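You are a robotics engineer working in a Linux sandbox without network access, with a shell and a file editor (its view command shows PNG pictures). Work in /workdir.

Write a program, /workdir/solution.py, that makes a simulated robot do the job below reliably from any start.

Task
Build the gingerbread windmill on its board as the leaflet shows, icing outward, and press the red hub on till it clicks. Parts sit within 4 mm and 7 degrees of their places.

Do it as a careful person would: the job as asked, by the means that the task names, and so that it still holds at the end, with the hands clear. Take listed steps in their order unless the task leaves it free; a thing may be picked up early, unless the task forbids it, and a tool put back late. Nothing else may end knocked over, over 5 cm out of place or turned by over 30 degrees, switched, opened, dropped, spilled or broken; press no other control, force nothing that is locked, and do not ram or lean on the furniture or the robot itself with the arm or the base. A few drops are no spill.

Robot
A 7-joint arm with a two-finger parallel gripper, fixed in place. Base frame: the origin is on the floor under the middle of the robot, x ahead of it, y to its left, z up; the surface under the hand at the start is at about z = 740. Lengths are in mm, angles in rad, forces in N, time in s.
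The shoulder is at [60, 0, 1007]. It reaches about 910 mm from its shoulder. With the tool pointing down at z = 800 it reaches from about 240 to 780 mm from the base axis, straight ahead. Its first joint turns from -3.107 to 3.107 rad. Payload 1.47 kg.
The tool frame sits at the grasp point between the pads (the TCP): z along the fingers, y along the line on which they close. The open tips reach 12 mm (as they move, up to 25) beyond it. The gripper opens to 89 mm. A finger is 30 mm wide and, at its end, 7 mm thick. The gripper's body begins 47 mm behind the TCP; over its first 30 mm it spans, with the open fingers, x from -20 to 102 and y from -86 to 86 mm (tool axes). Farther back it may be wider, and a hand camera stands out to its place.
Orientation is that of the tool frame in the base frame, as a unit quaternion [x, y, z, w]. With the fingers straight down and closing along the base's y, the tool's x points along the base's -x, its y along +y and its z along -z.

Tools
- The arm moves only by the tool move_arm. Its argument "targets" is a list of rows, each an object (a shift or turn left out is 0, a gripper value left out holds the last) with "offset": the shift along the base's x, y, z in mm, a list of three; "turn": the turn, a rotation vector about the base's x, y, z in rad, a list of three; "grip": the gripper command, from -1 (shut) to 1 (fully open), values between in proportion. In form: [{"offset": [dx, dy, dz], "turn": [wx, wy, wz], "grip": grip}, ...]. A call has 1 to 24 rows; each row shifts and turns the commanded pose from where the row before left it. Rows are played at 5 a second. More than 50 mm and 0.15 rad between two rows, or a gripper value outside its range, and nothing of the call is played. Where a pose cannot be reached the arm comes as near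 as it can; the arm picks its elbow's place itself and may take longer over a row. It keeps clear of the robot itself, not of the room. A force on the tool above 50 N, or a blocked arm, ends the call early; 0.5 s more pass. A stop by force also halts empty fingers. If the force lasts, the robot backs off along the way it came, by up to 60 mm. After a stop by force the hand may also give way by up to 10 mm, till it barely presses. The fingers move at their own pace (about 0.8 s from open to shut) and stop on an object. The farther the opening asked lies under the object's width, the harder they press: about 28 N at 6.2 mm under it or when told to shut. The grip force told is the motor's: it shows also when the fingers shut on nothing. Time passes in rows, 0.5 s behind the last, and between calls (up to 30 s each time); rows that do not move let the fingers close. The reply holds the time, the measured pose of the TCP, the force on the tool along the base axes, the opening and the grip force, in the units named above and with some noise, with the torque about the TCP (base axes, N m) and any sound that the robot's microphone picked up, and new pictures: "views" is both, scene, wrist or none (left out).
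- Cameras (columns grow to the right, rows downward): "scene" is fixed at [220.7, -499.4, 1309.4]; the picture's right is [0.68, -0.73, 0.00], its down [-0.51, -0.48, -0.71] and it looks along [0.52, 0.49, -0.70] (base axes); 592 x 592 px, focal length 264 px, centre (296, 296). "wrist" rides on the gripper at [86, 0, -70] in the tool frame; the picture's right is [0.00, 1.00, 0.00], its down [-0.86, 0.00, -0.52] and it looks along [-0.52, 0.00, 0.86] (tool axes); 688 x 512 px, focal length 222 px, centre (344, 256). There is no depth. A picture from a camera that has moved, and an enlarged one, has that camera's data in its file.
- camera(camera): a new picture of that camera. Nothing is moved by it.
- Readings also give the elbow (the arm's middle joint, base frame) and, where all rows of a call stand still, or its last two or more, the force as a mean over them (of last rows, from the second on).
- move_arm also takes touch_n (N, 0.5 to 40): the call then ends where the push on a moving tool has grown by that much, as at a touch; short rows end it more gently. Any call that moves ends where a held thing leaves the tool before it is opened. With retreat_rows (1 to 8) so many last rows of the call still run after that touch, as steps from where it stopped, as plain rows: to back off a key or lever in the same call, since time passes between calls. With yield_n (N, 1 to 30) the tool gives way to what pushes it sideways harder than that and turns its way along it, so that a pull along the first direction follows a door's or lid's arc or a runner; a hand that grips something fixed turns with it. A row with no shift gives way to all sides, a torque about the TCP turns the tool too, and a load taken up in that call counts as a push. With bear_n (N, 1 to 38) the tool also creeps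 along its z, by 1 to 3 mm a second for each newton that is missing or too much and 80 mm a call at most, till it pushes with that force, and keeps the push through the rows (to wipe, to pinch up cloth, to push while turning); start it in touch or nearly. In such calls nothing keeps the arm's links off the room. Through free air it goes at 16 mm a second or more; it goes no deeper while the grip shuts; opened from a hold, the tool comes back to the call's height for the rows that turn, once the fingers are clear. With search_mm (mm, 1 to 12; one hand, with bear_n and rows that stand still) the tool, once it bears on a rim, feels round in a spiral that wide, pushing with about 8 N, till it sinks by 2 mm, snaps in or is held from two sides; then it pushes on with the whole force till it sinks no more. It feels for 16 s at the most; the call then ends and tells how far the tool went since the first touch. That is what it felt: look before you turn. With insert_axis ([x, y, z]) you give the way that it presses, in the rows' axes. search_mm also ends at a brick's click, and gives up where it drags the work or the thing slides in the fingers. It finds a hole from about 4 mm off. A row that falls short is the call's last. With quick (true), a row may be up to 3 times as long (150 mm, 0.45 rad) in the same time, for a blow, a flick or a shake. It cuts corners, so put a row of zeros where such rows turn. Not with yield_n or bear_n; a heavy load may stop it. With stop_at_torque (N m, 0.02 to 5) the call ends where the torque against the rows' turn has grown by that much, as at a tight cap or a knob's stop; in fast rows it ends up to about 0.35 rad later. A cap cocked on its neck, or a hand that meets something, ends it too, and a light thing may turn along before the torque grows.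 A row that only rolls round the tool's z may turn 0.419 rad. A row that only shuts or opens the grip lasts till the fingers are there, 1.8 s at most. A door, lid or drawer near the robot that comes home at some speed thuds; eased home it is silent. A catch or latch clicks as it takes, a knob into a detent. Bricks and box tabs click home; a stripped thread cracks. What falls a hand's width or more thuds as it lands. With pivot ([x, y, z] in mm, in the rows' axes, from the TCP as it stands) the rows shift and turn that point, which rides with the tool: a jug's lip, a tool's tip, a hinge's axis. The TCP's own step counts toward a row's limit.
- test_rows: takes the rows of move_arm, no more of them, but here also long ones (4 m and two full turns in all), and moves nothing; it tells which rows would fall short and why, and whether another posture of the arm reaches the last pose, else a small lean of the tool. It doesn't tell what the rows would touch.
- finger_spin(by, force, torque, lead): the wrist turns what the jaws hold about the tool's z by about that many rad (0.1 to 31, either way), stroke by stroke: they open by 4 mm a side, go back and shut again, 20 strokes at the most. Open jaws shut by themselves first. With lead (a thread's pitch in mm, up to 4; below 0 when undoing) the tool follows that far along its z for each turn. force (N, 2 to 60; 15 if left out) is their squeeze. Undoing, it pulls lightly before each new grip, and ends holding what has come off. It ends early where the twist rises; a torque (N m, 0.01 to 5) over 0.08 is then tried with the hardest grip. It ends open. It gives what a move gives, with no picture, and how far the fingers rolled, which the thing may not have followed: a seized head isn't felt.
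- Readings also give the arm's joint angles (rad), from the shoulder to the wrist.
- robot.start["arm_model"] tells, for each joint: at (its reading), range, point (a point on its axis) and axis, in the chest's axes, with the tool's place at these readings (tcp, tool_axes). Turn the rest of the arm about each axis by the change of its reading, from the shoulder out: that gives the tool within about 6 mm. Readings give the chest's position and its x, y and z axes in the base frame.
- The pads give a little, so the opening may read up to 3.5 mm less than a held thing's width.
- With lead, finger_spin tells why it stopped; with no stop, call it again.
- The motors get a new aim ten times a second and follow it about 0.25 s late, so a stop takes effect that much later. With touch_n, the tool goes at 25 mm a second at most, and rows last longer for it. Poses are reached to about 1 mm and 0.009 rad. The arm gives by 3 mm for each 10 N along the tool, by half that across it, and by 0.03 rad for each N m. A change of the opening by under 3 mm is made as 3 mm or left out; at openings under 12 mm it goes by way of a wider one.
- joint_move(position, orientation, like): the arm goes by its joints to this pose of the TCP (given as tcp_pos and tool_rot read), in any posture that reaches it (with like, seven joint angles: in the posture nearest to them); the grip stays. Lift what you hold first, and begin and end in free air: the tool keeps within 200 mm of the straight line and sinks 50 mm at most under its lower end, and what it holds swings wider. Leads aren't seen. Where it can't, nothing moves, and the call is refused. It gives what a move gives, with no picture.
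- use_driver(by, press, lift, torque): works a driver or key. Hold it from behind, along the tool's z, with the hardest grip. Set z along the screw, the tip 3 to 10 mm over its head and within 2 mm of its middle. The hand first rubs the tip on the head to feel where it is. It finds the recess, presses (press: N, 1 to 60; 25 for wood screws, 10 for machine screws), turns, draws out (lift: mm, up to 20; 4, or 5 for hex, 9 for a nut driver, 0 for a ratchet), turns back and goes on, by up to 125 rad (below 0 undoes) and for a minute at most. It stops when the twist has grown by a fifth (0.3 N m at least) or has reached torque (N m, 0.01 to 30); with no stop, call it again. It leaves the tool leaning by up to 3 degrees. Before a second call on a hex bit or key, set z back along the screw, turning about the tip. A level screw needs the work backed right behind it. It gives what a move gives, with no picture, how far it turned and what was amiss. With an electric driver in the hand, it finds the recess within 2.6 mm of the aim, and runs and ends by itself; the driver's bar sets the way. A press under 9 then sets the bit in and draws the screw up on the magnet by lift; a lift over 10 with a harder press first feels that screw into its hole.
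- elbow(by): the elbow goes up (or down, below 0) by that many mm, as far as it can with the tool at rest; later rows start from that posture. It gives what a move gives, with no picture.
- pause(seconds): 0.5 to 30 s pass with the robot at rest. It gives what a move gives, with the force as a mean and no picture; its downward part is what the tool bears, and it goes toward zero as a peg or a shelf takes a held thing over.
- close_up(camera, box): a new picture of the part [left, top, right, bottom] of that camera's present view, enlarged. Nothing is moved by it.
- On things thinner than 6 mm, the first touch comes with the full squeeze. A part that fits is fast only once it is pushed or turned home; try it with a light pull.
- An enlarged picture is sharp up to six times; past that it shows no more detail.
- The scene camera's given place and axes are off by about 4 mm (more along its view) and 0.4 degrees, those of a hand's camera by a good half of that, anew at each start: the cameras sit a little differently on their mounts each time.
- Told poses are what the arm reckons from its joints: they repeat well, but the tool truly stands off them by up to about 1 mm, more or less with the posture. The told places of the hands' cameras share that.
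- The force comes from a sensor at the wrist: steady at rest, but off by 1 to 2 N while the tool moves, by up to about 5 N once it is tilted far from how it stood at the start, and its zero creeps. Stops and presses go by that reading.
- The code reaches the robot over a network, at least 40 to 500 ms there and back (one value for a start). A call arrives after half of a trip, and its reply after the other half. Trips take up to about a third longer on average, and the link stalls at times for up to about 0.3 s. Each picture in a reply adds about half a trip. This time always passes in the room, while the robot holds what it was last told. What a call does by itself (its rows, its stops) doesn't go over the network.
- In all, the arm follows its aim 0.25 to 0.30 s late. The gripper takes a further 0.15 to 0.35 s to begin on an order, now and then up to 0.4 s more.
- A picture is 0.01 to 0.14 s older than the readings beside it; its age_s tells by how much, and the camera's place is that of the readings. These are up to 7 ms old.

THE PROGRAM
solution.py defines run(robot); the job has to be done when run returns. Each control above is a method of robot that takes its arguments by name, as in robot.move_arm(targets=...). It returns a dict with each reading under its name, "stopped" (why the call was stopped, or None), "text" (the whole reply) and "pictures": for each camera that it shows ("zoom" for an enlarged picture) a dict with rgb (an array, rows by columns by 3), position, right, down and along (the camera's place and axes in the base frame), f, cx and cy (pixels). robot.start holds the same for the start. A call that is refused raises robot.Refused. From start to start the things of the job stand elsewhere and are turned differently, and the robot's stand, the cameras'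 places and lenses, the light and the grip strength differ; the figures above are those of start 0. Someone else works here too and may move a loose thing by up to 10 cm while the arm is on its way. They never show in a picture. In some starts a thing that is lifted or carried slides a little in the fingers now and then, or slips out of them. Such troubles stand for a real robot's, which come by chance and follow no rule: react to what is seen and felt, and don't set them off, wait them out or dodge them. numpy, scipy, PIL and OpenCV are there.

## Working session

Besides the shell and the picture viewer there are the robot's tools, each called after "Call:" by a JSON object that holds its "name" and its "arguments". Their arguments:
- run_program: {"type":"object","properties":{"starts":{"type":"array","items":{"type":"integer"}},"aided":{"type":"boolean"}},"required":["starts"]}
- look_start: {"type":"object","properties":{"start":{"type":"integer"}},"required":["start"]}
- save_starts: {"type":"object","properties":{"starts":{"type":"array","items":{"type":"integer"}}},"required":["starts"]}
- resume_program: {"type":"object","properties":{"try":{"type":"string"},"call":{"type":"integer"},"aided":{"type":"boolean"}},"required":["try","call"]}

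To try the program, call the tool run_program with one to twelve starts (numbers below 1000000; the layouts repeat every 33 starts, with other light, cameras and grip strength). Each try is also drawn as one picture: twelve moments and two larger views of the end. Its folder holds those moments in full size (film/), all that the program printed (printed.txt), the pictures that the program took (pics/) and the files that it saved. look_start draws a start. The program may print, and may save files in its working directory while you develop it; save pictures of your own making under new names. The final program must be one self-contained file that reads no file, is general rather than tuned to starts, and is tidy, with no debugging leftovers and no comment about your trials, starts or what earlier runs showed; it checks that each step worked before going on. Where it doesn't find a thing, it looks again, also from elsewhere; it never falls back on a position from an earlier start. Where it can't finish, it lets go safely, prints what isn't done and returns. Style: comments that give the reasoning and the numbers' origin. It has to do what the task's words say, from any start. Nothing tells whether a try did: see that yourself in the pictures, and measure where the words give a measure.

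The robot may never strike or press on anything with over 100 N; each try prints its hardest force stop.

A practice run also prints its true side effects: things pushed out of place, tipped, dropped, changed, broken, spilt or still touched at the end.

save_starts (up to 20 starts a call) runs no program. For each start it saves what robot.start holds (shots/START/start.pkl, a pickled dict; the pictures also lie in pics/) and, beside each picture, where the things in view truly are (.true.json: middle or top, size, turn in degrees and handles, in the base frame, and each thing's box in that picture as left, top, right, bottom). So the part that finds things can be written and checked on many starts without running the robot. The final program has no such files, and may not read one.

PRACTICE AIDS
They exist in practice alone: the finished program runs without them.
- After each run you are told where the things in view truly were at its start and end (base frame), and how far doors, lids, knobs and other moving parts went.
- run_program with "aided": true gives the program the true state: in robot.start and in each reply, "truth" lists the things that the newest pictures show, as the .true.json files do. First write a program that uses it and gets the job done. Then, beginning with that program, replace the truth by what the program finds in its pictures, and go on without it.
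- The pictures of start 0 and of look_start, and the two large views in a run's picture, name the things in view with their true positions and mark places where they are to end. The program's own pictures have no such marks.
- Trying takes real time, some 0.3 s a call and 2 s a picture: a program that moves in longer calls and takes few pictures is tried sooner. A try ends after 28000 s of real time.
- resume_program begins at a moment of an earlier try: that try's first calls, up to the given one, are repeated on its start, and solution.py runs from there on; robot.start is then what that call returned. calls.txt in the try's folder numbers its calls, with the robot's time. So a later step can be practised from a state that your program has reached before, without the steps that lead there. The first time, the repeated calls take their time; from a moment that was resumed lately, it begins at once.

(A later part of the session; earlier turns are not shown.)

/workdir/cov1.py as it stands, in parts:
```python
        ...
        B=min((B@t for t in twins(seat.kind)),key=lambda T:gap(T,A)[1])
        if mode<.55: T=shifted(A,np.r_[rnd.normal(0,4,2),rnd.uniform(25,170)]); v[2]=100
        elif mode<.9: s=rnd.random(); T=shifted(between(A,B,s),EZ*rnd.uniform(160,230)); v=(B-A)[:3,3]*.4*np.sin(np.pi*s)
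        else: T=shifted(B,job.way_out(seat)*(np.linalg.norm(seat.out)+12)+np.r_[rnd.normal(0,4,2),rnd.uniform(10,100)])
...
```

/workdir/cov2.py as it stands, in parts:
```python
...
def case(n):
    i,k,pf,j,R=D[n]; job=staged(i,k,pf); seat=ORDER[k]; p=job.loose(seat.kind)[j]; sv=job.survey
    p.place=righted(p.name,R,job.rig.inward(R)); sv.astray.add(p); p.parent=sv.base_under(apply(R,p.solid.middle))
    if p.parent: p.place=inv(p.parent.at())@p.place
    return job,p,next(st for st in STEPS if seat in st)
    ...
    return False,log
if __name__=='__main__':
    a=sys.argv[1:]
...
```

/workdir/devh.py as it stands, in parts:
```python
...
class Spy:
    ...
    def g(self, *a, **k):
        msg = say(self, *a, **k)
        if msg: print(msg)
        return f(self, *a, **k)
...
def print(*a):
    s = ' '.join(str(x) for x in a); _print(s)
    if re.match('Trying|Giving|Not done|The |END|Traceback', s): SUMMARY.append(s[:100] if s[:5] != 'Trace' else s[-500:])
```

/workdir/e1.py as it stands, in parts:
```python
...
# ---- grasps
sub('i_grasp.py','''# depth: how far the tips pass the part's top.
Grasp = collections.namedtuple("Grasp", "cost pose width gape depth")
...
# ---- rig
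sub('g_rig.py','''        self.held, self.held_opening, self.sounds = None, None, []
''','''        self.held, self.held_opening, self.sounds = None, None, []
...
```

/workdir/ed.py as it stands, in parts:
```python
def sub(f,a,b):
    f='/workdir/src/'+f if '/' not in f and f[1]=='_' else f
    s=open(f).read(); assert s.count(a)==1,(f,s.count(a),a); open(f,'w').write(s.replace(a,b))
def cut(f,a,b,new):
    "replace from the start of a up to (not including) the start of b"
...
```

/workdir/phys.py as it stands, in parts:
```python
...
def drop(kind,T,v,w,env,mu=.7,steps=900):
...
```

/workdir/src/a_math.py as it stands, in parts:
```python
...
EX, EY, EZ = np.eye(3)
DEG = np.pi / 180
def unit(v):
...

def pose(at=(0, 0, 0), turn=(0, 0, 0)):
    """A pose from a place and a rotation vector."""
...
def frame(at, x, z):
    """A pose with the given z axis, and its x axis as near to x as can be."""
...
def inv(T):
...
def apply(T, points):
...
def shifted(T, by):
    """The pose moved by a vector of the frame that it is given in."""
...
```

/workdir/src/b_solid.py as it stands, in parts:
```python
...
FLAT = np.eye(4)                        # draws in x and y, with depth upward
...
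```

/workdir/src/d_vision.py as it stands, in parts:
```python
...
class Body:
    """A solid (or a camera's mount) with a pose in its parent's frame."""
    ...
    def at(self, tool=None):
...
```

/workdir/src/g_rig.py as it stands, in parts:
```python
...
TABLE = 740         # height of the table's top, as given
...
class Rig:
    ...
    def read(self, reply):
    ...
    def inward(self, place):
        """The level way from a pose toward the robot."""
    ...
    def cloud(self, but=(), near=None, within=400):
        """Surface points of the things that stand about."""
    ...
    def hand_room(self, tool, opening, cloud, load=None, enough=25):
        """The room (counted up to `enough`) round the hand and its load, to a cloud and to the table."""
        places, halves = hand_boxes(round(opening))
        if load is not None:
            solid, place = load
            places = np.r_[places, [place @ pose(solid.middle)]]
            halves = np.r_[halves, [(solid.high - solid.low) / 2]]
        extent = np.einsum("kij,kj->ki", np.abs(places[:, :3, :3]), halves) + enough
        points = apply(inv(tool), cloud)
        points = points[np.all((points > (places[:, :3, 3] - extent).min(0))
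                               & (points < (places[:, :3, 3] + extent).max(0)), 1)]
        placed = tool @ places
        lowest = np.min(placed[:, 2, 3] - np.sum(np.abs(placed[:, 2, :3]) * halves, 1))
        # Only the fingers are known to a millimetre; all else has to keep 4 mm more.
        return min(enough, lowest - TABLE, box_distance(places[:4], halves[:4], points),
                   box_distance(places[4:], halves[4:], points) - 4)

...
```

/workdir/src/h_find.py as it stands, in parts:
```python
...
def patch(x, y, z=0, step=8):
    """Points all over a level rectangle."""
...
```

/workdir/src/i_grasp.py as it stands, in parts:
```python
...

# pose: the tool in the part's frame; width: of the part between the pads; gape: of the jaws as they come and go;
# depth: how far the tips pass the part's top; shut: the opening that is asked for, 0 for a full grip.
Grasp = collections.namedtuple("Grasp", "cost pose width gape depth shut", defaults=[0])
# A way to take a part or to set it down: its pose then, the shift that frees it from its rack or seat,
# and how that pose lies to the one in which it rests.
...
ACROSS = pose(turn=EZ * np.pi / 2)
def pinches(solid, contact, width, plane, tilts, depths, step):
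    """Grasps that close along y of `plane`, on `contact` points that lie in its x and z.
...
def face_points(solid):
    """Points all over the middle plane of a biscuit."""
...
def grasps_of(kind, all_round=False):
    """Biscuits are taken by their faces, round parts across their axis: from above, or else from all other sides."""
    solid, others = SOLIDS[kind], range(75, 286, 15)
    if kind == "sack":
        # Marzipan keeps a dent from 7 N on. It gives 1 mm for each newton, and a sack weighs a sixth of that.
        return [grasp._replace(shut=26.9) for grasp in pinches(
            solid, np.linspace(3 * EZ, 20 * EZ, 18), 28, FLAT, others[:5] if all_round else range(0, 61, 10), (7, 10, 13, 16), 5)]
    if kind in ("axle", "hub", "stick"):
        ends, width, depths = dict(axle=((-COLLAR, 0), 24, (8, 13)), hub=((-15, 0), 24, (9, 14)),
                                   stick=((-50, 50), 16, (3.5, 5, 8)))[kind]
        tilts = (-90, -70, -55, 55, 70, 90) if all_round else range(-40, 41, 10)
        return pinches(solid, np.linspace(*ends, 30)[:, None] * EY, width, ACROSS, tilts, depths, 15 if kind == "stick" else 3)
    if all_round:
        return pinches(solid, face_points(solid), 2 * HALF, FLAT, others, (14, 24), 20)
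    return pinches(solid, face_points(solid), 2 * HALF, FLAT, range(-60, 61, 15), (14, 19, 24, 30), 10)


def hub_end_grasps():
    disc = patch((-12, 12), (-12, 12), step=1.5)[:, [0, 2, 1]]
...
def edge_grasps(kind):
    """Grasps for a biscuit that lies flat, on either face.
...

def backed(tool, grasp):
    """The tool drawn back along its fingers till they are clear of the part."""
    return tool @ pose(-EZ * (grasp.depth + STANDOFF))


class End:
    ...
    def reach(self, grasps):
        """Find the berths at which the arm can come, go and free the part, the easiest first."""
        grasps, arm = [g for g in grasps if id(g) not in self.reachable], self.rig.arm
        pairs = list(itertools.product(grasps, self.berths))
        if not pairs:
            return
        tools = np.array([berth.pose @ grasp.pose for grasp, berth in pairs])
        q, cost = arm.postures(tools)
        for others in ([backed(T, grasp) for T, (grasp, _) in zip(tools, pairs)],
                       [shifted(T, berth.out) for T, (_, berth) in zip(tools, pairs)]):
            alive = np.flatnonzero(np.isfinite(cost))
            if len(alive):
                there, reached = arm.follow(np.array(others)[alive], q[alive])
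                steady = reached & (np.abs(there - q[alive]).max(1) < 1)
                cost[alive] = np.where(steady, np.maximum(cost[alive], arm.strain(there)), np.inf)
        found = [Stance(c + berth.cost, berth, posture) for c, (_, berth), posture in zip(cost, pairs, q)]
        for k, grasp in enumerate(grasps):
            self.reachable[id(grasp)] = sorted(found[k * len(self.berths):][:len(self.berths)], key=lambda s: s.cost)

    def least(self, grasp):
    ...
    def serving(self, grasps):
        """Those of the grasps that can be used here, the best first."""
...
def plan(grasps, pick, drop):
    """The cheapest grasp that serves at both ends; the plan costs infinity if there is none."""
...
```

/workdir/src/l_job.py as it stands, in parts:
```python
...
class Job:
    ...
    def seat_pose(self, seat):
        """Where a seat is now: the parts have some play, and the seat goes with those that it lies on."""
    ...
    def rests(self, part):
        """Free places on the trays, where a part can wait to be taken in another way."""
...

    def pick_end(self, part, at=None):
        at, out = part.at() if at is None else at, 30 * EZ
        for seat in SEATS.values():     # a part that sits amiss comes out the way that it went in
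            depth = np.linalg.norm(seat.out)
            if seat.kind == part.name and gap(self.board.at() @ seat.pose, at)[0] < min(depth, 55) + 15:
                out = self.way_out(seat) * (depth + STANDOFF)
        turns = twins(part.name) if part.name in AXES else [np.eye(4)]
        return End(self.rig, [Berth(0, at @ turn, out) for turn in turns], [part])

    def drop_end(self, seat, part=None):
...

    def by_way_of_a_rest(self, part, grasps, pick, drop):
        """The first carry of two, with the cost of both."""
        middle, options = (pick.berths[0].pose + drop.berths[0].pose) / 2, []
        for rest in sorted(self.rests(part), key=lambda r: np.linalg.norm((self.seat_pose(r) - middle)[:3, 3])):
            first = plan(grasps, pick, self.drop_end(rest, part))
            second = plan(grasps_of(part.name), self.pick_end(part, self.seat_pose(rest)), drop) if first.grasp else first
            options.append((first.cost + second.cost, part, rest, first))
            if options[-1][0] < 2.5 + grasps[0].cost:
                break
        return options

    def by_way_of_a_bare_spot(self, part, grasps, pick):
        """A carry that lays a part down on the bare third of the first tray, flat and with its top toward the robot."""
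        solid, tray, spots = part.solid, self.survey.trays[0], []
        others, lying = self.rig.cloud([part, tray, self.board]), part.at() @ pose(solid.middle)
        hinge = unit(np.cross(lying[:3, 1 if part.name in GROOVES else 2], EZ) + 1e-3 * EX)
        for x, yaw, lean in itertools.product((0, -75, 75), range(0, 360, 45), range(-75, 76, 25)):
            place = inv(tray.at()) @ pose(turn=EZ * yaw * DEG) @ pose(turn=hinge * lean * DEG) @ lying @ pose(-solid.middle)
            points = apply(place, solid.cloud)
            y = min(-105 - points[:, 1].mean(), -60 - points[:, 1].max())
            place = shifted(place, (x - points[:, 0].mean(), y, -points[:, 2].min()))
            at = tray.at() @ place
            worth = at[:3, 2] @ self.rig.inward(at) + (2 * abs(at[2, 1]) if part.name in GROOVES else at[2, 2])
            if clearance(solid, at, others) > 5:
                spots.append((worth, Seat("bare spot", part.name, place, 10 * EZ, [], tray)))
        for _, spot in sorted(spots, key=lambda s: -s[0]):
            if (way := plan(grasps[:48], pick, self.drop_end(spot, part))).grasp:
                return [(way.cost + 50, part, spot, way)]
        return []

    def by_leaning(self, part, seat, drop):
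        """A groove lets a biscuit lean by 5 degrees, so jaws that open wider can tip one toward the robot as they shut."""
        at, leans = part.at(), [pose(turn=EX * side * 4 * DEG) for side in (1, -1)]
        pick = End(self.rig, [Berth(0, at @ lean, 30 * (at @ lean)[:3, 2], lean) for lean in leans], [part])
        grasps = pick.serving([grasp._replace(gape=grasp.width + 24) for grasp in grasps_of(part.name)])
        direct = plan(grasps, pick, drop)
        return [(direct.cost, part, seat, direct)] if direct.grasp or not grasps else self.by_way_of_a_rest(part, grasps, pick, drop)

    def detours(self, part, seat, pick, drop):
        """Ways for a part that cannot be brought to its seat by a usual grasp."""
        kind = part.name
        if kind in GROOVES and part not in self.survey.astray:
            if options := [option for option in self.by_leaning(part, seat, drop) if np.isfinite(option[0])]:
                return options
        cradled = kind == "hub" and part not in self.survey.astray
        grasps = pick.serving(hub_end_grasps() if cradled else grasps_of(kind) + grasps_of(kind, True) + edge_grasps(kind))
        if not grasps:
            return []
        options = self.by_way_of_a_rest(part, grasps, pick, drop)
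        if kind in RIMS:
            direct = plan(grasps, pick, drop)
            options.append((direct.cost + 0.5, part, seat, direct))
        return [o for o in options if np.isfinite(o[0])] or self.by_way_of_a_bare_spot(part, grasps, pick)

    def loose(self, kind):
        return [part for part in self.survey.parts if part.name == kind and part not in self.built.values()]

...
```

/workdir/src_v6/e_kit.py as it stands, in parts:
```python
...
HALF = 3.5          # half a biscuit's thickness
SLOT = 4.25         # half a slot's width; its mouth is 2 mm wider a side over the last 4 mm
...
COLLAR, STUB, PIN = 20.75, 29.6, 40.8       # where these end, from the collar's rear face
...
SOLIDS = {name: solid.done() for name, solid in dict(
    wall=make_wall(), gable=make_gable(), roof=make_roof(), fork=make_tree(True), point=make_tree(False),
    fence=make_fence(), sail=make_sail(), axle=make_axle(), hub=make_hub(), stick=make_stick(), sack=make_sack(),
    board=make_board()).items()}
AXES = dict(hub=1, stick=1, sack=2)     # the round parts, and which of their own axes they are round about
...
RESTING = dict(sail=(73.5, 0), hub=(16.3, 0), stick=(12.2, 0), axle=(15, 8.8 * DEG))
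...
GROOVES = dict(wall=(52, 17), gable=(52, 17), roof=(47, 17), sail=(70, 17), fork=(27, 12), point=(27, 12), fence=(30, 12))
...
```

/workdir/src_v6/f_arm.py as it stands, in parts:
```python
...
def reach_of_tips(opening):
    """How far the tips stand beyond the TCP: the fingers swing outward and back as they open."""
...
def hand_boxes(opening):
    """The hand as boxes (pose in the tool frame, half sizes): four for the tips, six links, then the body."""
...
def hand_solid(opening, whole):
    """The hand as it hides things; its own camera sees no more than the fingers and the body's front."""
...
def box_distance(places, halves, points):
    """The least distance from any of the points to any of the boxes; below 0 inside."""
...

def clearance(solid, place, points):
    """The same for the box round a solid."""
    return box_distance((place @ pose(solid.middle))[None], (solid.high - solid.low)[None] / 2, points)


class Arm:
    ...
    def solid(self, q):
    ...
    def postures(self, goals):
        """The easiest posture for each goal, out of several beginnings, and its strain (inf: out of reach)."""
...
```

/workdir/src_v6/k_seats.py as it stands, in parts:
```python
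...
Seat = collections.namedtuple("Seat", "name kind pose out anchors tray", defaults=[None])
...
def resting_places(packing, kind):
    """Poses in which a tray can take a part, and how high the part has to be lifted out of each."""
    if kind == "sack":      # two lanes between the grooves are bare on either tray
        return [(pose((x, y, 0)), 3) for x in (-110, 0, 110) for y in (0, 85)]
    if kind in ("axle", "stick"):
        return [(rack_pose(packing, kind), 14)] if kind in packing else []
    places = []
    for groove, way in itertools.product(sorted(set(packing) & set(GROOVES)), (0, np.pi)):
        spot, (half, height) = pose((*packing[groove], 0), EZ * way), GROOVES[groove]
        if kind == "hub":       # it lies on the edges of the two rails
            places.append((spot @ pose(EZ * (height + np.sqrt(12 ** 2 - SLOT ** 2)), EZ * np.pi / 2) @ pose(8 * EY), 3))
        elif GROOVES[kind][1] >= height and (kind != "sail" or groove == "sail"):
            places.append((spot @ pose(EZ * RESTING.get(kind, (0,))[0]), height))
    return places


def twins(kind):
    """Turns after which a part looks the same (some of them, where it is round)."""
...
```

```bash
cd /workdir && cat /tmp/k0.txt /tmp/k1.txt; nproc; ps aux --sort=-%cpu | head -5
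```

```text
0 OK   stick tray r 480 z 760 ny 0.00 F>seat 4s
2 OK   point - r 394 z 755 ny 0.97 E>bare E>seat 28s
4 FAIL point board r 581 z 762 ny 1.00  13s
6 OK   sack - r 351 z 754 ny 0.35 F>bare F>bare F>bare F>seat 183s
8 OK   gable tray r 662 z 768 ny 1.00 E>bare E>rest F>seat 13s
10 FAIL point - r 723 z 746 ny 0.99  8s
12 FAIL hub - r 438 z 752 ny 0.00  17s
1 OK   fence tray r 497 z 759 ny 0.96 fence:F>seat E>bare E>rest F>seat 16s
3 FAIL sack - r 462 z 754 ny 0.96 sack:F>seat 117s
5 FAIL fence tray r 517 z 759 ny 0.96 E>bare E>bare E>bare E>bare E>bare E>bare E>bare 49s
7 FAIL axle - r 522 z 750 ny 0.06  8s
9 OK   sail - r 472 z 756 ny 0.99 E>seat 14s
11 OK   fork tray r 606 z 758 ny 0.98 fork:F>seat E>rest F>seat 13s
13 OK   point tray r 521 z 767 ny 1.00 E>rest F>seat 15s
15 FAIL hub tray r 520 z 764 ny 0.05  11s
17 FAIL roof tray r 724 z 766 ny 1.00 E>bare E>bare E>bare E>bare E>bare E>bare E>bare 140s
19 OK   gable tray r 664 z 809 ny 0.61 F>seat 1s
21 OK   wall tray r 712 z 815 ny 0.00 E>rest F>seat 4s
23 OK   sail tray r 595 z 806 ny 0.60 F>seat 0s
25 OK   wall board r 525 z 764 ny 1.00 E>rest F>seat 8s
2
USER       PID %CPU %MEM    VSZ   RSS TTY      STAT START   TIME COMMAND
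root         1  0.2  0.3  66524 14540 ?        S<Ll Dec29   3:30 /process_api --firecracker-init --addr 0.0.0.0:2024 --max-ws-buffer-size 32768 --block-local-connections --log-vsock-port 5002 --control-vsock-port 5001 --listen-vsock-port 2024 --tcp-readiness-only --auth-required
root     11432  0.2  0.0      0     0 ?        I    15:59   0:19 [kdamond.0]
root        15  0.0  0.0      0     0 ?        I    Dec29   0:08 [rcu_preempt]
```

```bash
cd /workdir && cat > cov3.py <<'E'
# cov3.py a,b,c : picture of cases and what blocks
from cov2 import *
from PIL import Image
def blockers(job,part,tool,opening):
    return sorted((round(job.rig.hand_room(tool,opening,apply(t.at(),t.solid.cloud),enough=6),1),t.name) for t in job.rig.things if t is not part)[0]
def draw(job,p,tools=(),S=400):
    m=apply(p.at(),p.solid.middle); d=-job.rig.inward(p.at()); cam=frame(m-d*230+EZ*420,np.cross(d,EZ),d*230-EZ*420); im=np.full((S,S,3),225,np.uint8); F=[]
    for b in job.rig.things+[Body('hand',hand_solid(round(o),True),T) for T,o in tools]:
        T=inv(cam)@b.at()
        for loops,nrm,st in b.solid.faces:
            P=[apply(T,l) for l in loops]; n=T[:3,:3]@nrm
            if n@P[0][0]<0 and P[0][:,2].min()>20:
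                col=np.array((255,60,60) if b is p else (90,90,255) if b.name=='hand' else (210,190,150) if b.name=='tray' else (250,250,250) if b.name in('board','leaflet') else (170,110,50))*(.55+.45*abs(n[2]))
                big=b.name in('tray','board') and np.ptp(P[0],axis=0).max()>190
                F.append((1e4 if big else np.linalg.norm(P[0].mean(0))-(12 if b is p else 0),[np.int32(q[:,:2]/q[:,2:]*S*1.3+S/2) for q in P],col))
    for _,P,c in sorted(F,key=lambda f:-f[0]): cv2.fillPoly(im,P,c.tolist()); cv2.polylines(im,P,True,(c*.6).tolist())
    return im
if __name__=='__main__':
    ims=[]
    for n in map(int,sys.argv[1].split(',')):
        job,p,step=case(n); im=draw(job,p); cv2.putText(im,'%d %s'%(n,p.name),(5,20),0,.6,(0,0,0),2); ims.append(im)
        if len(sys.argv)>2:
            pick=job.pick_end(p); print(n,p.name,'z axis',p.at()[:3,2])
            for name,G in (('edge',edge_grasps(p.name)),('face',grasps_of(p.name)),('round',grasps_of(p.name,True))):
                pick.reach(G); ok=[g for g in G if np.isfinite(pick.least(g))]
                print('   ',name,len(G),'reach',len(ok),'serve',len(pick.serving(G)),collections.Counter(blockers(job,p,min(pick.reachable[id(g)],key=lambda s:s.cost).berth.pose@g.pose,g.gape)[1] for g in ok[:20]).most_common(3))
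    ims+=[ims[0]*0]*(-len(ims)%4); Image.fromarray(np.vstack([np.hstack(ims[k:k+4]) for k in range(0,len(ims),4)])).save('m2.png')
E
export OMP_NUM_THREADS=1; python3 cov3.py 3,4,5,7,10,12,15,17 d; sed -n 100,144p src/f_arm.py
```

```text
3 sack z axis [ 0.18 -0.95 -0.24]
    edge 0 reach 0 serve 0 []
    face 360 reach 360 serve 31 [('axle', 20)]
    round 304 reach 304 serve 120 [('axle', 20)]
4 point z axis [-0.57 -0.82 -0.  ]
    edge 64 reach 28 serve 0 [('sail', 8), ('hub', 7), ('axle', 3)]
    face 482 reach 482 serve 0 [('axle', 20)]
    round 240 reach 56 serve 0 [('axle', 20)]
5 fence z axis [ 0.49  0.82 -0.29]
    edge 96 reach 54 serve 26 [('axle', 18), ('tray', 2)]
    face 504 reach 0 serve 0 []
    round 184 reach 168 serve 0 [('axle', 18), ('wall', 2)]
7 axle z axis [ 0.48 -0.25  0.84]
    edge 0 reach 0 serve 0 []
    face 487 reach 384 serve 0 [('board', 20)]
    round 176 reach 132 serve 0 [('board', 20)]
10 point z axis [ 0.4  -0.91 -0.06]
    edge 64 reach 12 serve 0 [('axle', 8), ('tray', 4)]
    face 482 reach 102 serve 0 [('axle', 20)]
    round 240 reach 128 serve 0 [('axle', 20)]
12 hub z axis [ 0.02 -0.03  1.  ]
    edge 0 reach 0 serve 0 []
    face 432 reach 432 serve 0 [('wall', 9), ('board', 5), ('gable', 4)]
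    round 256 reach 176 serve 0 [('axle', 20)]
15 hub z axis [-0.04  0.19  0.98]
    edge 0 reach 0 serve 0 []
    face 432 reach 432 serve 0 [('tray', 12), ('fence', 8)]
    round 256 reach 220 serve 0 [('axle', 10), ('tray', 8), ('point', 2)]
17 roof z axis [-0.7  -0.71 -0.08]
    edge 96 reach 29 serve 1 [('point', 10), ('tray', 4), ('axle', 4)]
    face 750 reach 489 serve 0 [('axle', 20)]
    round 276 reach 58 serve 0 [('axle', 20)]
        q, busy = np.clip(q, self.low, self.high), np.arange(len(q))
        for _ in range(rounds):
            T, points, axes = self.forward(q[busy])
            turn = Rotation.from_matrix(goals[busy, :3, :3] @ T[:, :3, :3].transpose(0, 2, 1)).as_rotvec()
            error = np.c_[(goals[busy, :3, 3] - T[:, :3, 3]) / 300, turn]
            size = np.linalg.norm(error, axis=1)
            J = np.concatenate([np.cross(axes, T[:, None, :3, 3] - points) / 300, axes], 2)
            pull = (J @ error[..., None])[..., 0]
            J[((q[busy] <= self.low) & (pull < 0)) | ((q[busy] >= self.high) & (pull > 0))] = 0
            damping = np.eye(6) * (1e-4 + 0.05 * size ** 2)[:, None, None]
            step = (J @ np.linalg.solve(J.transpose(0, 2, 1) @ J + damping, error[..., None]))[..., 0]
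            step *= np.minimum(1, 0.5 / (np.abs(step).max(1) + 1e-9))[:, None]
            q[busy] = np.clip(q[busy] + step, self.low, self.high)
            busy = busy[size > 1e-3]
            if len(busy) == 0:
                break
        return q, ~np.isin(np.arange(len(q)), busy)

    @staticmethod
    def drawn_in(q):
        """A posture with the same bearing and roll in which the hand hangs high, 450 mm from the shoulder."""
        return np.array([q[0] + 0.5 * q[2], -0.15, 0, 1.65, 0, 1.55, q[6]])

    def strain(self, q):
        """How awkward postures are: elbow off to the side, arm stretched, joints near their limits."""
        near_limit = np.maximum(0.45 - np.minimum(q - self.low, self.high - q), 0)
        straight_wrist = np.maximum(0.5 - np.abs(q[:, 5] + 0.2), 0)
        return (0.5 * q[:, 2] ** 2 + 0.1 * q[:, 4] ** 2 + np.sum(near_limit ** 2 * (5, 1, 5, 10, 5, 5, 10), 1)
                + 3 * straight_wrist ** 2)

    def postures(self, goals):
        """The easiest posture for each goal, out of several beginnings, and its strain (inf: out of reach)."""
        best, strain = np.zeros((len(goals), 7)), np.full(len(goals), np.inf)
        wrist = goals[:, :3, 3] - 250 * goals[:, :3, 2] - self.shoulder
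        bearing = np.arctan2(wrist[:, 1], wrist[:, 0])
        roll = (bearing - np.arctan2(goals[:, 1, 0], goals[:, 0, 0]) + np.pi) % (2 * np.pi) - np.pi
        for swing, other_way in ((0, 0), (0, 1), (0.7, 0), (-0.7, 0)):
            q = np.tile([0, 0.2, swing, 1.4, 0, 1.2, 0], (len(goals), 1))
            q[:, 0], q[:, 6] = bearing - 0.5 * swing, roll - other_way * 2 * np.pi * np.sign(roll)
            todo = np.flatnonzero((strain > 0.4) & (np.linalg.norm(wrist, axis=1) < 760))
            if len(todo):
                q, reached = self.follow(goals[todo], q[todo])
                better = reached & (self.strain(q) < strain[todo])
                best[todo[better]], strain[todo[better]] = q[better], self.strain(q)[better]
        return best, strain
```

View /workdir/m2.png

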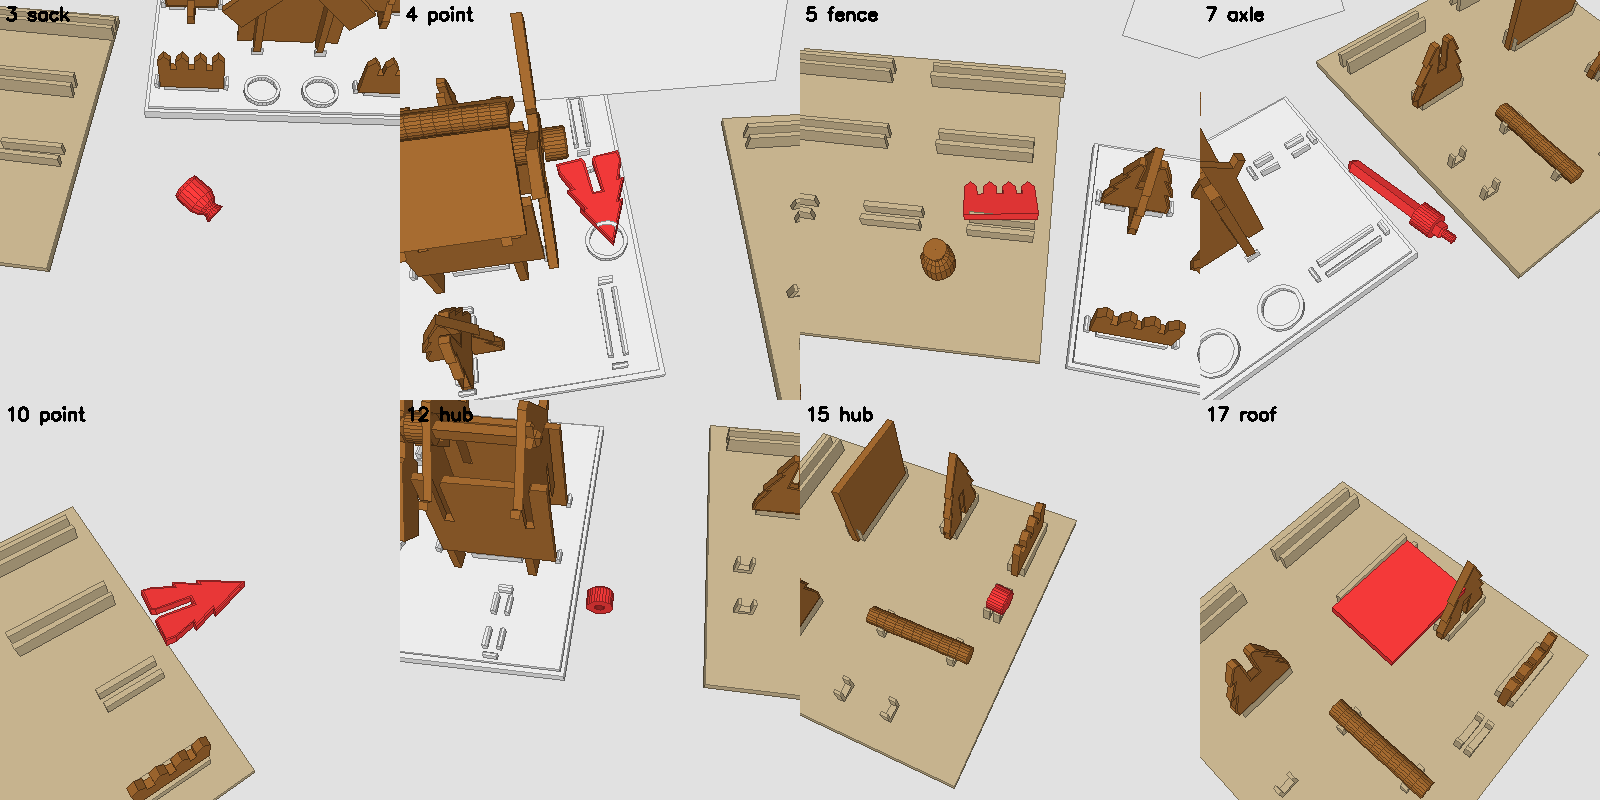

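```bash
cd /workdir && cp -r src src_v8 && python3 - <<'E'
from ed import *
# table pre-filter
sub('f_arm.py','''def clearance(solid''','''def lowest(tools, places, halves):
    """The height of the lowest corner of some boxes that ride on a tool, or on each of many tools."""
    rows = np.einsum("...j,...kji->...ki", tools[..., 2, :], places)
    return np.min(rows[..., 3] - np.sum(np.abs(rows[..., :3]) * halves, -1), -1)


def clearance(solid''')
sub('g_rig.py','''        placed = tool @ places
        lowest = np.min(placed[:, 2, 3] - np.sum(np.abs(placed[:, 2, :3]) * halves, 1))
''','')
sub('g_rig.py','''min(enough, lowest - TABLE, box''','''min(enough, lowest(tool, places, halves) - TABLE, box''')
sub('i_grasp.py','''        q, cost = arm.postures(tools)
        for others''','''        boxes = map(np.array, zip(*(hand_boxes(round(grasp.gape)) for grasp, _ in pairs)))
        above, q, cost = lowest(tools, *boxes) > TABLE, np.zeros((len(pairs), 7)), np.full(len(pairs), np.inf)
        q[above], cost[above] = arm.postures(tools[above])
        for others''')
cut('i_grasp.py','''    if kind in ("axle", "hub", "stick"):''','''    if all_round:
        return pinches(solid, face_points''','''    if kind in ("axle", "hub", "stick"):
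        ends, width, depths = dict(axle=((-COLLAR, 0), 24, (8, 13)), hub=((-15, 0), 24, (9, 14)),
                                   stick=((-50, 50), 16, (3.5, 5, 8)))[kind]
        axis, step = np.linspace(*ends, 30)[:, None] * EY, 15 if kind == "stick" else 3
        if not all_round:
            return pinches(solid, axis, width, ACROSS, range(-40, 41, 10), depths, step)
        found = [grasp for roll in ((0, 30, 60) if kind == "axle" else (0,)) for grasp in pinches(
            solid, axis, width, pose(turn=EY * roll * DEG) @ ACROSS, range(-90, 91, 18), (3, 8), max(step, 8))]
        return found + dict(axle=pinches(solid, np.linspace(2, 40, 20)[:, None] * EY, 10, ACROSS, (0, 30, -30), (3,), 5),
                            hub=hub_end_grasps((0, 25, -25))).get(kind, []) if kind != "stick" else found
''')
E
sed -n 48,85p src/i_grasp.py
```

```text
@functools.lru_cache(maxsize=None)
def face_points(solid):
    """Points all over the middle plane of a biscuit."""
    loops = [np.float32(loop[:, [0, 2]]) for loop in next(f for f in solid.faces if f[1][1] < -0.99)[0]]
    grid = patch(*np.c_[solid.low, solid.high][[0, 2]], step=2)[:, :2]
    return np.array([(x, 0, z) for x, z in grid if sum(cv2.pointPolygonTest(p, (x, z), False) > 0 for p in loops) == 1])


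@functools.lru_cache(maxsize=None)
def grasps_of(kind, all_round=False):
    """Biscuits are taken by their faces, round parts across their axis: from above, or else from all other sides."""
    solid, others = SOLIDS[kind], range(75, 286, 15)
    if kind == "sack":
        # Marzipan keeps a dent from 7 N on. It gives 1 mm for each newton, and a sack weighs a sixth of that.
        return [grasp._replace(shut=26.9) for grasp in pinches(
            solid, np.linspace(3 * EZ, 20 * EZ, 18), 28, FLAT, others[:5] if all_round else range(0, 61, 10), (7, 10, 13, 16), 5)]
    if kind in ("axle", "hub", "stick"):
        ends, width, depths = dict(axle=((-COLLAR, 0), 24, (8, 13)), hub=((-15, 0), 24, (9, 14)),
                                   stick=((-50, 50), 16, (3.5, 5, 8)))[kind]
        axis, step = np.linspace(*ends, 30)[:, None] * EY, 15 if kind == "stick" else 3
        if not all_round:
            return pinches(solid, axis, width, ACROSS, range(-40, 41, 10), depths, step)
        found = [grasp for roll in ((0, 30, 60) if kind == "axle" else (0,)) for grasp in pinches(
            solid, axis, width, pose(turn=EY * roll * DEG) @ ACROSS, range(-90, 91, 18), (3, 8), max(step, 8))]
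        return found + dict(axle=pinches(solid, np.linspace(2, 40, 20)[:, None] * EY, 10, ACROSS, (0, 30, -30), (3,), 5),
                            hub=hub_end_grasps((0, 25, -25))).get(kind, []) if kind != "stick" else found
    if all_round:
        return pinches(solid, face_points(solid), 2 * HALF, FLAT, others, (14, 24), 20)
    return pinches(solid, face_points(solid), 2 * HALF, FLAT, range(-60, 61, 15), (14, 19, 24, 30), 10)


def hub_end_grasps():
    disc = patch((-12, 12), (-12, 12), step=1.5)[:, [0, 2, 1]]
    disc = disc[np.linalg.norm(disc, axis=1) < 11] - 8 * EY
    return pinches(SOLIDS["hub"], disc, 16, pose(-8 * EY), [0], (9, 10), 30)
```

```bash
cd /workdir && head -30 src/a_math.py && grep -n "_replace\|id(g\|all_round\|, True)" src/*.py devh.py s7.py
```

```text
import collections
import contextlib
import functools
import itertools

import cv2
import numpy as np
from scipy.ndimage import gaussian_filter
from scipy.spatial import cKDTree
from scipy.spatial.transform import Rotation

# ------------------------------------------------------------------ geometry
# Poses are 4 x 4 matrices; lengths are in mm and angles in rad.

EX, EY, EZ = np.eye(3)
DEG = np.pi / 180


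def unit(v):
    v = np.asarray(v, float)
    return v / np.linalg.norm(v, axis=-1, keepdims=True)


def pose(at=(0, 0, 0), turn=(0, 0, 0)):
    """A pose from a place and a rotation vector."""
    T = np.eye(4)
    T[:3, :3] = Rotation.from_rotvec(np.array(turn, float)).as_matrix()
    T[:3, 3] = at
    return T

src/d_vision.py:181:        for name, light in (("white piping", True), ("red piping", False)):
src/g_rig.py:178:        for detour, (i, j) in itertools.product((False, True), pairs):
src/i_grasp.py:59:def grasps_of(kind, all_round=False):
src/i_grasp.py:64:        return [grasp._replace(shut=26.9) for grasp in pinches(
src/i_grasp.py:65:            solid, np.linspace(3 * EZ, 20 * EZ, 18), 28, FLAT, others[:5] if all_round else range(0, 61, 10), (7, 10, 13, 16), 5)]
src/i_grasp.py:70:        if not all_round:
src/i_grasp.py:76:    if all_round:
src/i_grasp.py:113:        found += [grasp._replace(shut=width - 1.7) for grasp in shallow_grasps(
src/i_grasp.py:135:        grasps, arm = [g for g in grasps if id(g) not in self.reachable], self.rig.arm
src/i_grasp.py:152:            self.reachable[id(grasp)] = sorted(found[k * len(self.berths):][:len(self.berths)], key=lambda s: s.cost)
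src/i_grasp.py:155:        return self.reachable[id(grasp)][0].cost
src/i_grasp.py:159:        if id(grasp) not in self.best:
src/i_grasp.py:161:            for stance in self.reachable[id(grasp)]:
src/i_grasp.py:167:                    best = stance._replace(cost=cost)
src/i_grasp.py:168:            self.best[id(grasp)] = best
src/i_grasp.py:169:        return self.best[id(grasp)]
src/l_job.py:101:        grasps = pick.serving([grasp._replace(gape=grasp.width + 24) for grasp in grasps_of(part.name)])
src/l_job.py:112:        grasps = pick.serving(hub_end_grasps() if cradled else grasps_of(kind) + grasps_of(kind, True) + edge_grasps(kind))
src/l_job.py:344:        grasp = grasp._replace(pose=inv(part.at(np.eye(4))), depth=reach_of_tips(grasp.width) - top)
src/l_job.py:385:        seat = SEATS["hub"]._replace(anchors=["axle", "sail"] + GABLES)
devh.py:144:wrap(Job, 'inspect', lambda j: at_choose(j, [SEATS['stick']._replace(name='inspect')]))
```

```bash
cd /workdir && python3 - <<'E'
from ed import *
sub('a_math.py','import contextlib\n','import contextlib\nimport dataclasses\n')
cut('i_grasp.py','# pose: the tool in the part','# A way to take a part','''
@dataclasses.dataclass(eq=False)
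class Grasp:
    cost: float
    pose: np.ndarray    # of the tool in the part's frame
    width: float        # of the part between the pads
    gape: float         # of the jaws as they come and go
    depth: float        # how far the tips pass the part's top
    shut: float = 0     # the opening that a gentle grip asks for; 0 for a firm one

    def but(self, **changes):
        return dataclasses.replace(self, **changes)


''')
cut('i_grasp.py','''@functools.lru_cache(maxsize=None)
def grasps_of''','def backed','''def face_grasps(kind, tilts, depths, step):
    return pinches(SOLIDS[kind], face_points(SOLIDS[kind]), 2 * HALF, FLAT, tilts, depths, step)


def sack_grasps(tilts, depths):
    """Marzipan keeps a dent from 7 N on. It gives 1 mm for each newton, and a sack weighs a sixth of that."""
    return [grasp.but(shut=26.9) for grasp in pinches(SOLIDS["sack"], np.linspace(3 * EZ, 20 * EZ, 18), 28, FLAT, tilts, depths, 5)]


def axis_grasps(kind, tilts, depths, step, roll=0):
    ends, width = dict(axle=((-COLLAR, 0), 24), hub=((-15, 0), 24), stick=((-50, 50), 16))[kind]
    axis = np.linspace(*ends, 30)[:, None] * EY
    return pinches(SOLIDS[kind], axis, width, pose(turn=EY * roll * DEG) @ ACROSS, tilts, depths, step)


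def hub_end_grasps():
    disc = patch((-12, 12), (-12, 12), step=1.5)[:, [0, 2, 1]]
    disc = disc[np.linalg.norm(disc, axis=1) < 11] - 8 * EY
    return pinches(SOLIDS["hub"], disc, 16, pose(-8 * EY), [0], (9, 10), 30)


def shallow_grasps(plane, width, gape, tilts, cost):
    """Grasps that reach 6 mm under the origin of a plane; leaning pads get there with a corner only."""
    for side, tilt in itertools.product((1, -1), np.radians(tilts)):
        corner = (2 * (np.tan(tilt) - 1 / np.tan(tilt)) if tilt else 0, 0, -6)     # centres the pads' triangle
        tool = plane @ pose(corner, EY * tilt) @ frame((-15 * np.sign(tilt), 0, reach_of_tips(width)), side * EX, -EZ)
        yield Grasp(cost + 0.2 * tilt ** 2, tool, width, gape, 6 / np.cos(tilt))


# Where two edges of a biscuit face away from each other: their middle (x, z), their slope and how far apart they are.
# Walls and gables are too wide for the jaws, so there the fingers go into the slots.
RIMS = dict(wall=[(x, z, 0, width) for z in (59, 66, 80) for x, width in ((0, 63.5), (47.6, 14.75), (-47.6, 14.75))],
            gable=[(x, z, 0, width) for z in (40.5, 33.5) for x, width in ((0, 59.5), (46.6, 16.75), (-46.6, 16.75))],
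            roof=[(x, 37, 90, 74) for x in (0, -15, 15, -30, 30)],
            fork=[(0, 30, 0, 54), (0, 52, 0, 40), (0, 5, 0, 60), (8.6, 36, 90, 72), (-8.6, 36, 90, 72)],
            point=[(0, 30, 0, 54), (0, 52, 0, 40), (0, 5, 0, 60)],
            fence=[(0, z, 0, 66) for z in (18, 9, 27)] + [(x, 21.5, 90, 43) for x in (9, -9, 27, -27)],
            sail=[(r * np.sin(a * DEG), r * np.cos(a * DEG), a, 28) for a in (45, 135, 225, 315) for r in (38, 55)])


def edge_grasps(kind):
    """Grasps for a biscuit that lies flat, on either face.

    Edge to edge it is soft, and keeps a dent from 7 N on; asking for 1.7 mm less than its width gives 4 N.
    """
    found, solid = [], SOLIDS[kind]
    for (x, z, slope, width), face in itertools.product(RIMS[kind], (EY, -EY)):
        plane = pose((x, 0, z), EY * slope * DEG) @ frame(face * HALF, EZ, face)
        lever = apply(inv(plane), face_points(solid).mean(0))[:2]
        gape = width + (2 * (SLOT - HALF) if kind in ("wall", "gable") else 6)
        for grasp in shallow_grasps(plane, width, gape, range(-60, 61, 15), 1 + np.sum((lever / (28, 60)) ** 2)):
            if box_distance(*(boxes[:4] for boxes in hand_boxes(round(width))), apply(inv(grasp.pose), solid.cloud)) > -0.5:
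                found.append(grasp.but(shut=width - 1.7))
    return found


@functools.lru_cache(maxsize=None)
def grasps_of(kind):
    """The usual grasps come from above: on a biscuit's faces, and across a round part's axis."""
    if kind == "sack":
        return sack_grasps(range(0, 61, 10), (7, 10, 13, 16))
    if kind in GROOVES:
        return face_grasps(kind, range(-60, 61, 15), (14, 19, 24, 30), 10)
    depths, step = dict(axle=((8, 13), 3), hub=((9, 14), 3), stick=((3.5, 5, 8), 15))[kind]
    return axis_grasps(kind, range(-40, 41, 10), depths, step)


@functools.lru_cache(maxsize=None)
def all_grasps_of(kind):
    """With them, those for a part that has fallen: from all other sides, less deep and with less play."""
    if kind == "sack":
        spare = sack_grasps(range(45, 181, 15), (4, 8, 13))
    elif kind in GROOVES:
        spare = face_grasps(kind, range(75, 286, 15), (14, 24), 20) + face_grasps(kind, range(0, 360, 15), (9,), 20)
    else:
        spare = [grasp for roll in ((0, 30, 60) if kind == "axle" else (0,))
                 for grasp in axis_grasps(kind, range(-90, 91, 18), (3, 8), 15 if kind == "stick" else 6, roll)]
    if kind == "axle":      # by its tail
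        spare += pinches(SOLIDS[kind], np.linspace(2, 40, 20)[:, None] * EY, 10, ACROSS, (0, 30, -30), (3,), 6)
    spare += hub_end_grasps() if kind == "hub" else []
    spare = [grasp.but(cost=grasp.cost + 0.5, gape=grasp.width + 6) for grasp in spare]
    return sorted(grasps_of(kind) + spare + (edge_grasps(kind) if kind in GROOVES else []), key=lambda g: g.cost)


''')
s=open('src/i_grasp.py').read()
s=s.replace('if id(g) not in self.reachable','if g not in self.reachable').replace('id(grasp)','grasp')
open('src/i_grasp.py','w').write(s)
sub('l_job.py','grasp._replace(gape=grasp.width + 24)','grasp.but(gape=grasp.width + 24)')
sub('l_job.py','grasp._replace(pose=inv','grasp.but(pose=inv')
sub('l_job.py','''turns = twins(part.name) if part.name in AXES else [np.eye(4)]''','''turns = twins(part.name) if part.name in (*AXES, "roof", "sail") else [np.eye(4)]''')
sub('k_seats.py','''            places.append((spot @ pose(EZ * RESTING.get(kind, (0,))[0]), height))
''','''            places.append((spot @ pose(EZ * RESTING.get(kind, (0,))[0]), height))
            for side in (1, -1) if kind in ("wall", "roof") else ():    # these can also stand on an end
                solid = SOLIDS[kind]
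                places.append((spot @ pose(EZ * solid.high[0], EY * side * np.pi / 2) @ pose(-EZ * solid.middle[2]), height))
''')
cut('l_job.py','    def by_way_of_a_rest','    def by_leaning','''    def by_way_of_a_rest(self, part, grasps, pick, drop):
        """The first carry of two, with the cost of both. For a fallen part any rest is a gain."""
        middle, options = (pick.berths[0].pose + drop.berths[0].pose) / 2, []
        gain = 20 if part in self.survey.astray else np.inf
        for rest in sorted(self.rests(part), key=lambda r: np.linalg.norm((self.seat_pose(r) - middle)[:3, 3])
                           - 999 * r.pose[2, 2]):
            if (first := plan(grasps[:120], pick, self.drop_end(rest, part))).grasp:
                second = plan(grasps_of(part.name), self.pick_end(part, self.seat_pose(rest)), drop)
                options.append((first.cost + min(second.cost, gain), part, rest, first))
                if first.cost + second.cost < 1.5 + grasps[0].cost + len(options) or len(options) > 5:
                    break
        return [option for option in options if np.isfinite(option[0])]

    def bare_spots(self, part):
        """Places on the bare third of the first tray, in each heading: where a part would lie flat, and where it
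        may be let go at a slant to fall so. Those come first that have its top toward the robot."""
        solid, tray, at = part.solid, self.survey.trays[0], part.at()
        others = self.rig.cloud([part, tray, self.board])
        axis = at[:3, 2 if part.name == "sack" else 1]
        up = axis * np.sign(axis[2]) if part.name in GROOVES else unit(EZ - axis * axis[2] + 1e-3 * EX)
        hinge, slant = unit(np.cross(up, EZ) + 1e-3 * np.cross(axis, (1, 2, 3))), np.arccos(min(up[2], 1))

        def laid(x, yaw, lean):
            place = inv(tray.at()) @ pose(turn=EZ * yaw * DEG) @ pose(turn=hinge * (slant - lean * DEG)) @ at
            points = apply(place, solid.cloud)
            y = min(-105 - points[:, 1].mean(), -60 - points[:, 1].max())
            return Seat("bare spot", part.name, shifted(place, (x - points[:, 0].mean(), y, -points[:, 2].min())), 10 * EZ, [], tray)

        def backward(yaw):
            flat = self.seat_pose(laid(0, yaw, 0))
            along = flat[:3, :3].T @ self.rig.inward(flat)
            return -abs(along[0]) if part.name == "roof" else -along[2]

        for yaw, x in itertools.product(sorted(range(0, 360, 30), key=backward), (0, -75, 75)):
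            spots = [laid(x, yaw, lean) for lean in (0, 20, 40, 55) if lean * DEG < slant + 0.4]
            if all(clearance(solid, self.seat_pose(spot), others) > 12 for spot in spots):
                yield spots

    def by_way_of_a_bare_spot(self, part, grasps, pick, drop):
        """A carry that lays a part down anew, so that from there it can be taken to a rest or to its seat."""
        options = []
        for spots in self.bare_spots(part):
            for spot in spots:
                if (way := plan(grasps[:48], pick, self.drop_end(spot, part))).grasp:
                    again = self.pick_end(part, self.seat_pose(spots[0]))
                    serving = again.serving(all_grasps_of(part.name))
                    if plan(serving[:120], again, drop).grasp or any(
                            plan(serving[:120], again, self.drop_end(rest, part)).grasp for rest in self.rests(part)):
                        return [(way.cost + 40, part, spot, way)]
                    options.append((way.cost + 60, part, spot, way))
                    break
            if len(options) > 5:
                break
        return options

    def by_clearing(self, part):
        """A carry that takes a neighbour which is in the hand's way to a rest farther off."""
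        body = cKDTree(apply(part.at(), part.solid.cloud))

        def distance(thing, at=None):
            return body.query(apply(thing.at() if at is None else at, thing.solid.cloud[::5]))[0].min()

        near = sorted((other for kind in SOLIDS for other in self.loose(kind) if other is not part), key=distance)
        for count, other in enumerate(near[:3]):
            if distance(other) < 100 and self.pick_end(part, but=near[:count + 1]).serving(all_grasps_of(part.name)):
                pick = self.pick_end(other)
                grasps = pick.serving(all_grasps_of(other.name))[:120]
                for rest in sorted(self.rests(other), key=lambda r: -r.pose[2, 2]):
                    if distance(other, self.seat_pose(rest)) > 110 and (way := plan(grasps, pick, self.drop_end(rest, other))).grasp:
                        return [(way.cost + 50, other, rest, way)]
        return []

''')
sub('l_job.py','def pick_end(self, part, at=None):','def pick_end(self, part, at=None, but=()):')
sub('l_job.py','for turn in turns], [part])','for turn in turns], [part, *but])')
cut('l_job.py','    def detours','    def loose','''    def detours(self, part, seat, pick, drop):
        """Ways for a part that cannot be brought to its seat by a usual grasp."""
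        kind, astray = part.name, part in self.survey.astray
        if kind in GROOVES and not astray and (options := self.by_leaning(part, seat, drop)):
            return options
        grasps = pick.serving(hub_end_grasps() if kind == "hub" and not astray else all_grasps_of(kind))
        if not grasps:
            return self.by_clearing(part)
        options = self.by_way_of_a_rest(part, grasps, pick, drop)
        if kind != "hub" and (direct := plan(grasps[:120], pick, drop)).grasp:
            options.append((direct.cost + 0.5, part, seat, direct))
        return options or self.by_way_of_a_bare_spot(part, grasps, pick, drop)

''')
s=open('cov3.py').read()
s=s.replace("(('edge',edge_grasps(p.name)),('face',grasps_of(p.name)),('round',grasps_of(p.name,True)))","(('edge',[g for g in all_grasps_of(p.name) if g.shut]),('firm',[g for g in all_grasps_of(p.name) if not g.shut]))").replace('id(g)','g').replace("return sorted((round(job.rig.hand_room(tool,opening,apply(t.at(),t.solid.cloud),enough=6),1),t.name) for t in job.rig.things if t is not part)[0]","r=sorted((round(job.rig.hand_room(tool,opening,apply(t.at(),t.solid.cloud),enough=6),1),t.name) for t in job.rig.things if t is not part); return r[0] if r[0][0]<min(.7,r[-1][0]) else (0,'free' if r[0][0]>=.7 else 'table')")
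open('cov3.py','w').write(s)
s=open('cov1.py').read()
s=s.replace("if mode<.55: T=shifted(A,np.r_[rnd.normal(0,4,2),rnd.uniform(25,170)]); v[2]=100","if mode<.75: T=shifted(A,np.r_[rnd.normal(0,5,2),rnd.uniform(50,180)]); v[2]=100").replace('elif mode<.9:','elif mode<.95:')
open('cov1.py','w').write(s)
E
export OMP_NUM_THREADS=1
python3 - <<'E'
from lib import *
for k in SOLIDS:
    if k!='board':
        t=time.time(); G=all_grasps_of(k); print(k,len(grasps_of(k)),len(G),sum(g.shut>0 for g in G),'%.1fs'%(time.time()-t))
E
(timeout 300 python3 cov2.py 0 26 2 > /tmp/k0.txt 2>&1 &  timeout 300 python3 cov2.py 1 26 2 > /tmp/k1.txt 2>&1; wait); cat /tmp/k0.txt /tmp/k1.txt
```

```text
wall 800 1650 264 0.9s
gable 784 1522 156 1.1s
roof 750 1462 180 0.5s
fork 476 1060 160 0.4s
point 482 1022 88 0.4s
fence 504 1104 252 0.3s
sail 718 1600 288 1.7s
axle 487 982 0 0.2s
hub 432 620 0 0.1s
stick 390 546 0 0.1s
sack 360 770 770 0.1s
0 OK   stick tray r 480 z 760 ny 0.00 F>seat 3s
2 OK   point - r 394 z 755 ny 0.97 E>bare E>seat 9s
4 FAIL point board r 581 z 762 ny 1.00  5s
6 FAIL sack - r 351 z 754 ny 0.35  12s
8 OK   gable tray r 662 z 768 ny 1.00 E>bare E>rest F>seat 3s
10 OK   point - r 723 z 746 ny 0.99 E>bare E>rest F>seat 13s
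12 OK   hub - r 438 z 752 ny 0.00 F>rest F>seat 19s
14 OK   sack board r 305 z 768 ny 0.69 F>bare F>rest F>seat 67s
16 FAIL roof tray r 512 z 761 ny 0.97  8s
18 OK   axle - r 431 z 750 ny 0.07 F>rest F>seat 4s
20 OK   wall tray r 556 z 795 ny 0.84 wall:F>seat F>seat 1s
22 OK   wall tray r 570 z 794 ny 0.44 F>seat 0s
24 OK   roof tray r 517 z 781 ny 0.95 F>seat 5s
1 OK   fence tray r 497 z 759 ny 0.96 fence:F>seat E>bare E>rest F>seat 4s
3 OK   sack - r 462 z 754 ny 0.96 sack:F>seat F>rest F>seat 32s
5 OK   fence tray r 517 z 759 ny 0.96 E>bare E>rest F>seat 3s
7 FAIL axle - r 522 z 750 ny 0.06  2s
9 OK   sail - r 472 z 756 ny 0.99 E>seat 7s
11 OK   fork tray r 606 z 758 ny 0.98 fork:F>seat E>rest F>seat 2s
13 OK   point tray r 521 z 767 ny 1.00 E>rest F>seat 8s
15 FAIL hub tray r 520 z 764 ny 0.05  15s
17 OK   roof tray r 724 z 766 ny 1.00 E>rest F>seat 22s
19 OK   gable tray r 664 z 809 ny 0.61 F>seat 1s
21 OK   wall tray r 712 z 815 ny 0.00 E>rest F>seat 4s
23 OK   sail tray r 595 z 806 ny 0.60 F>seat 0s
25 OK   wall board r 525 z 764 ny 1.00 E>rest F>seat 3s
```

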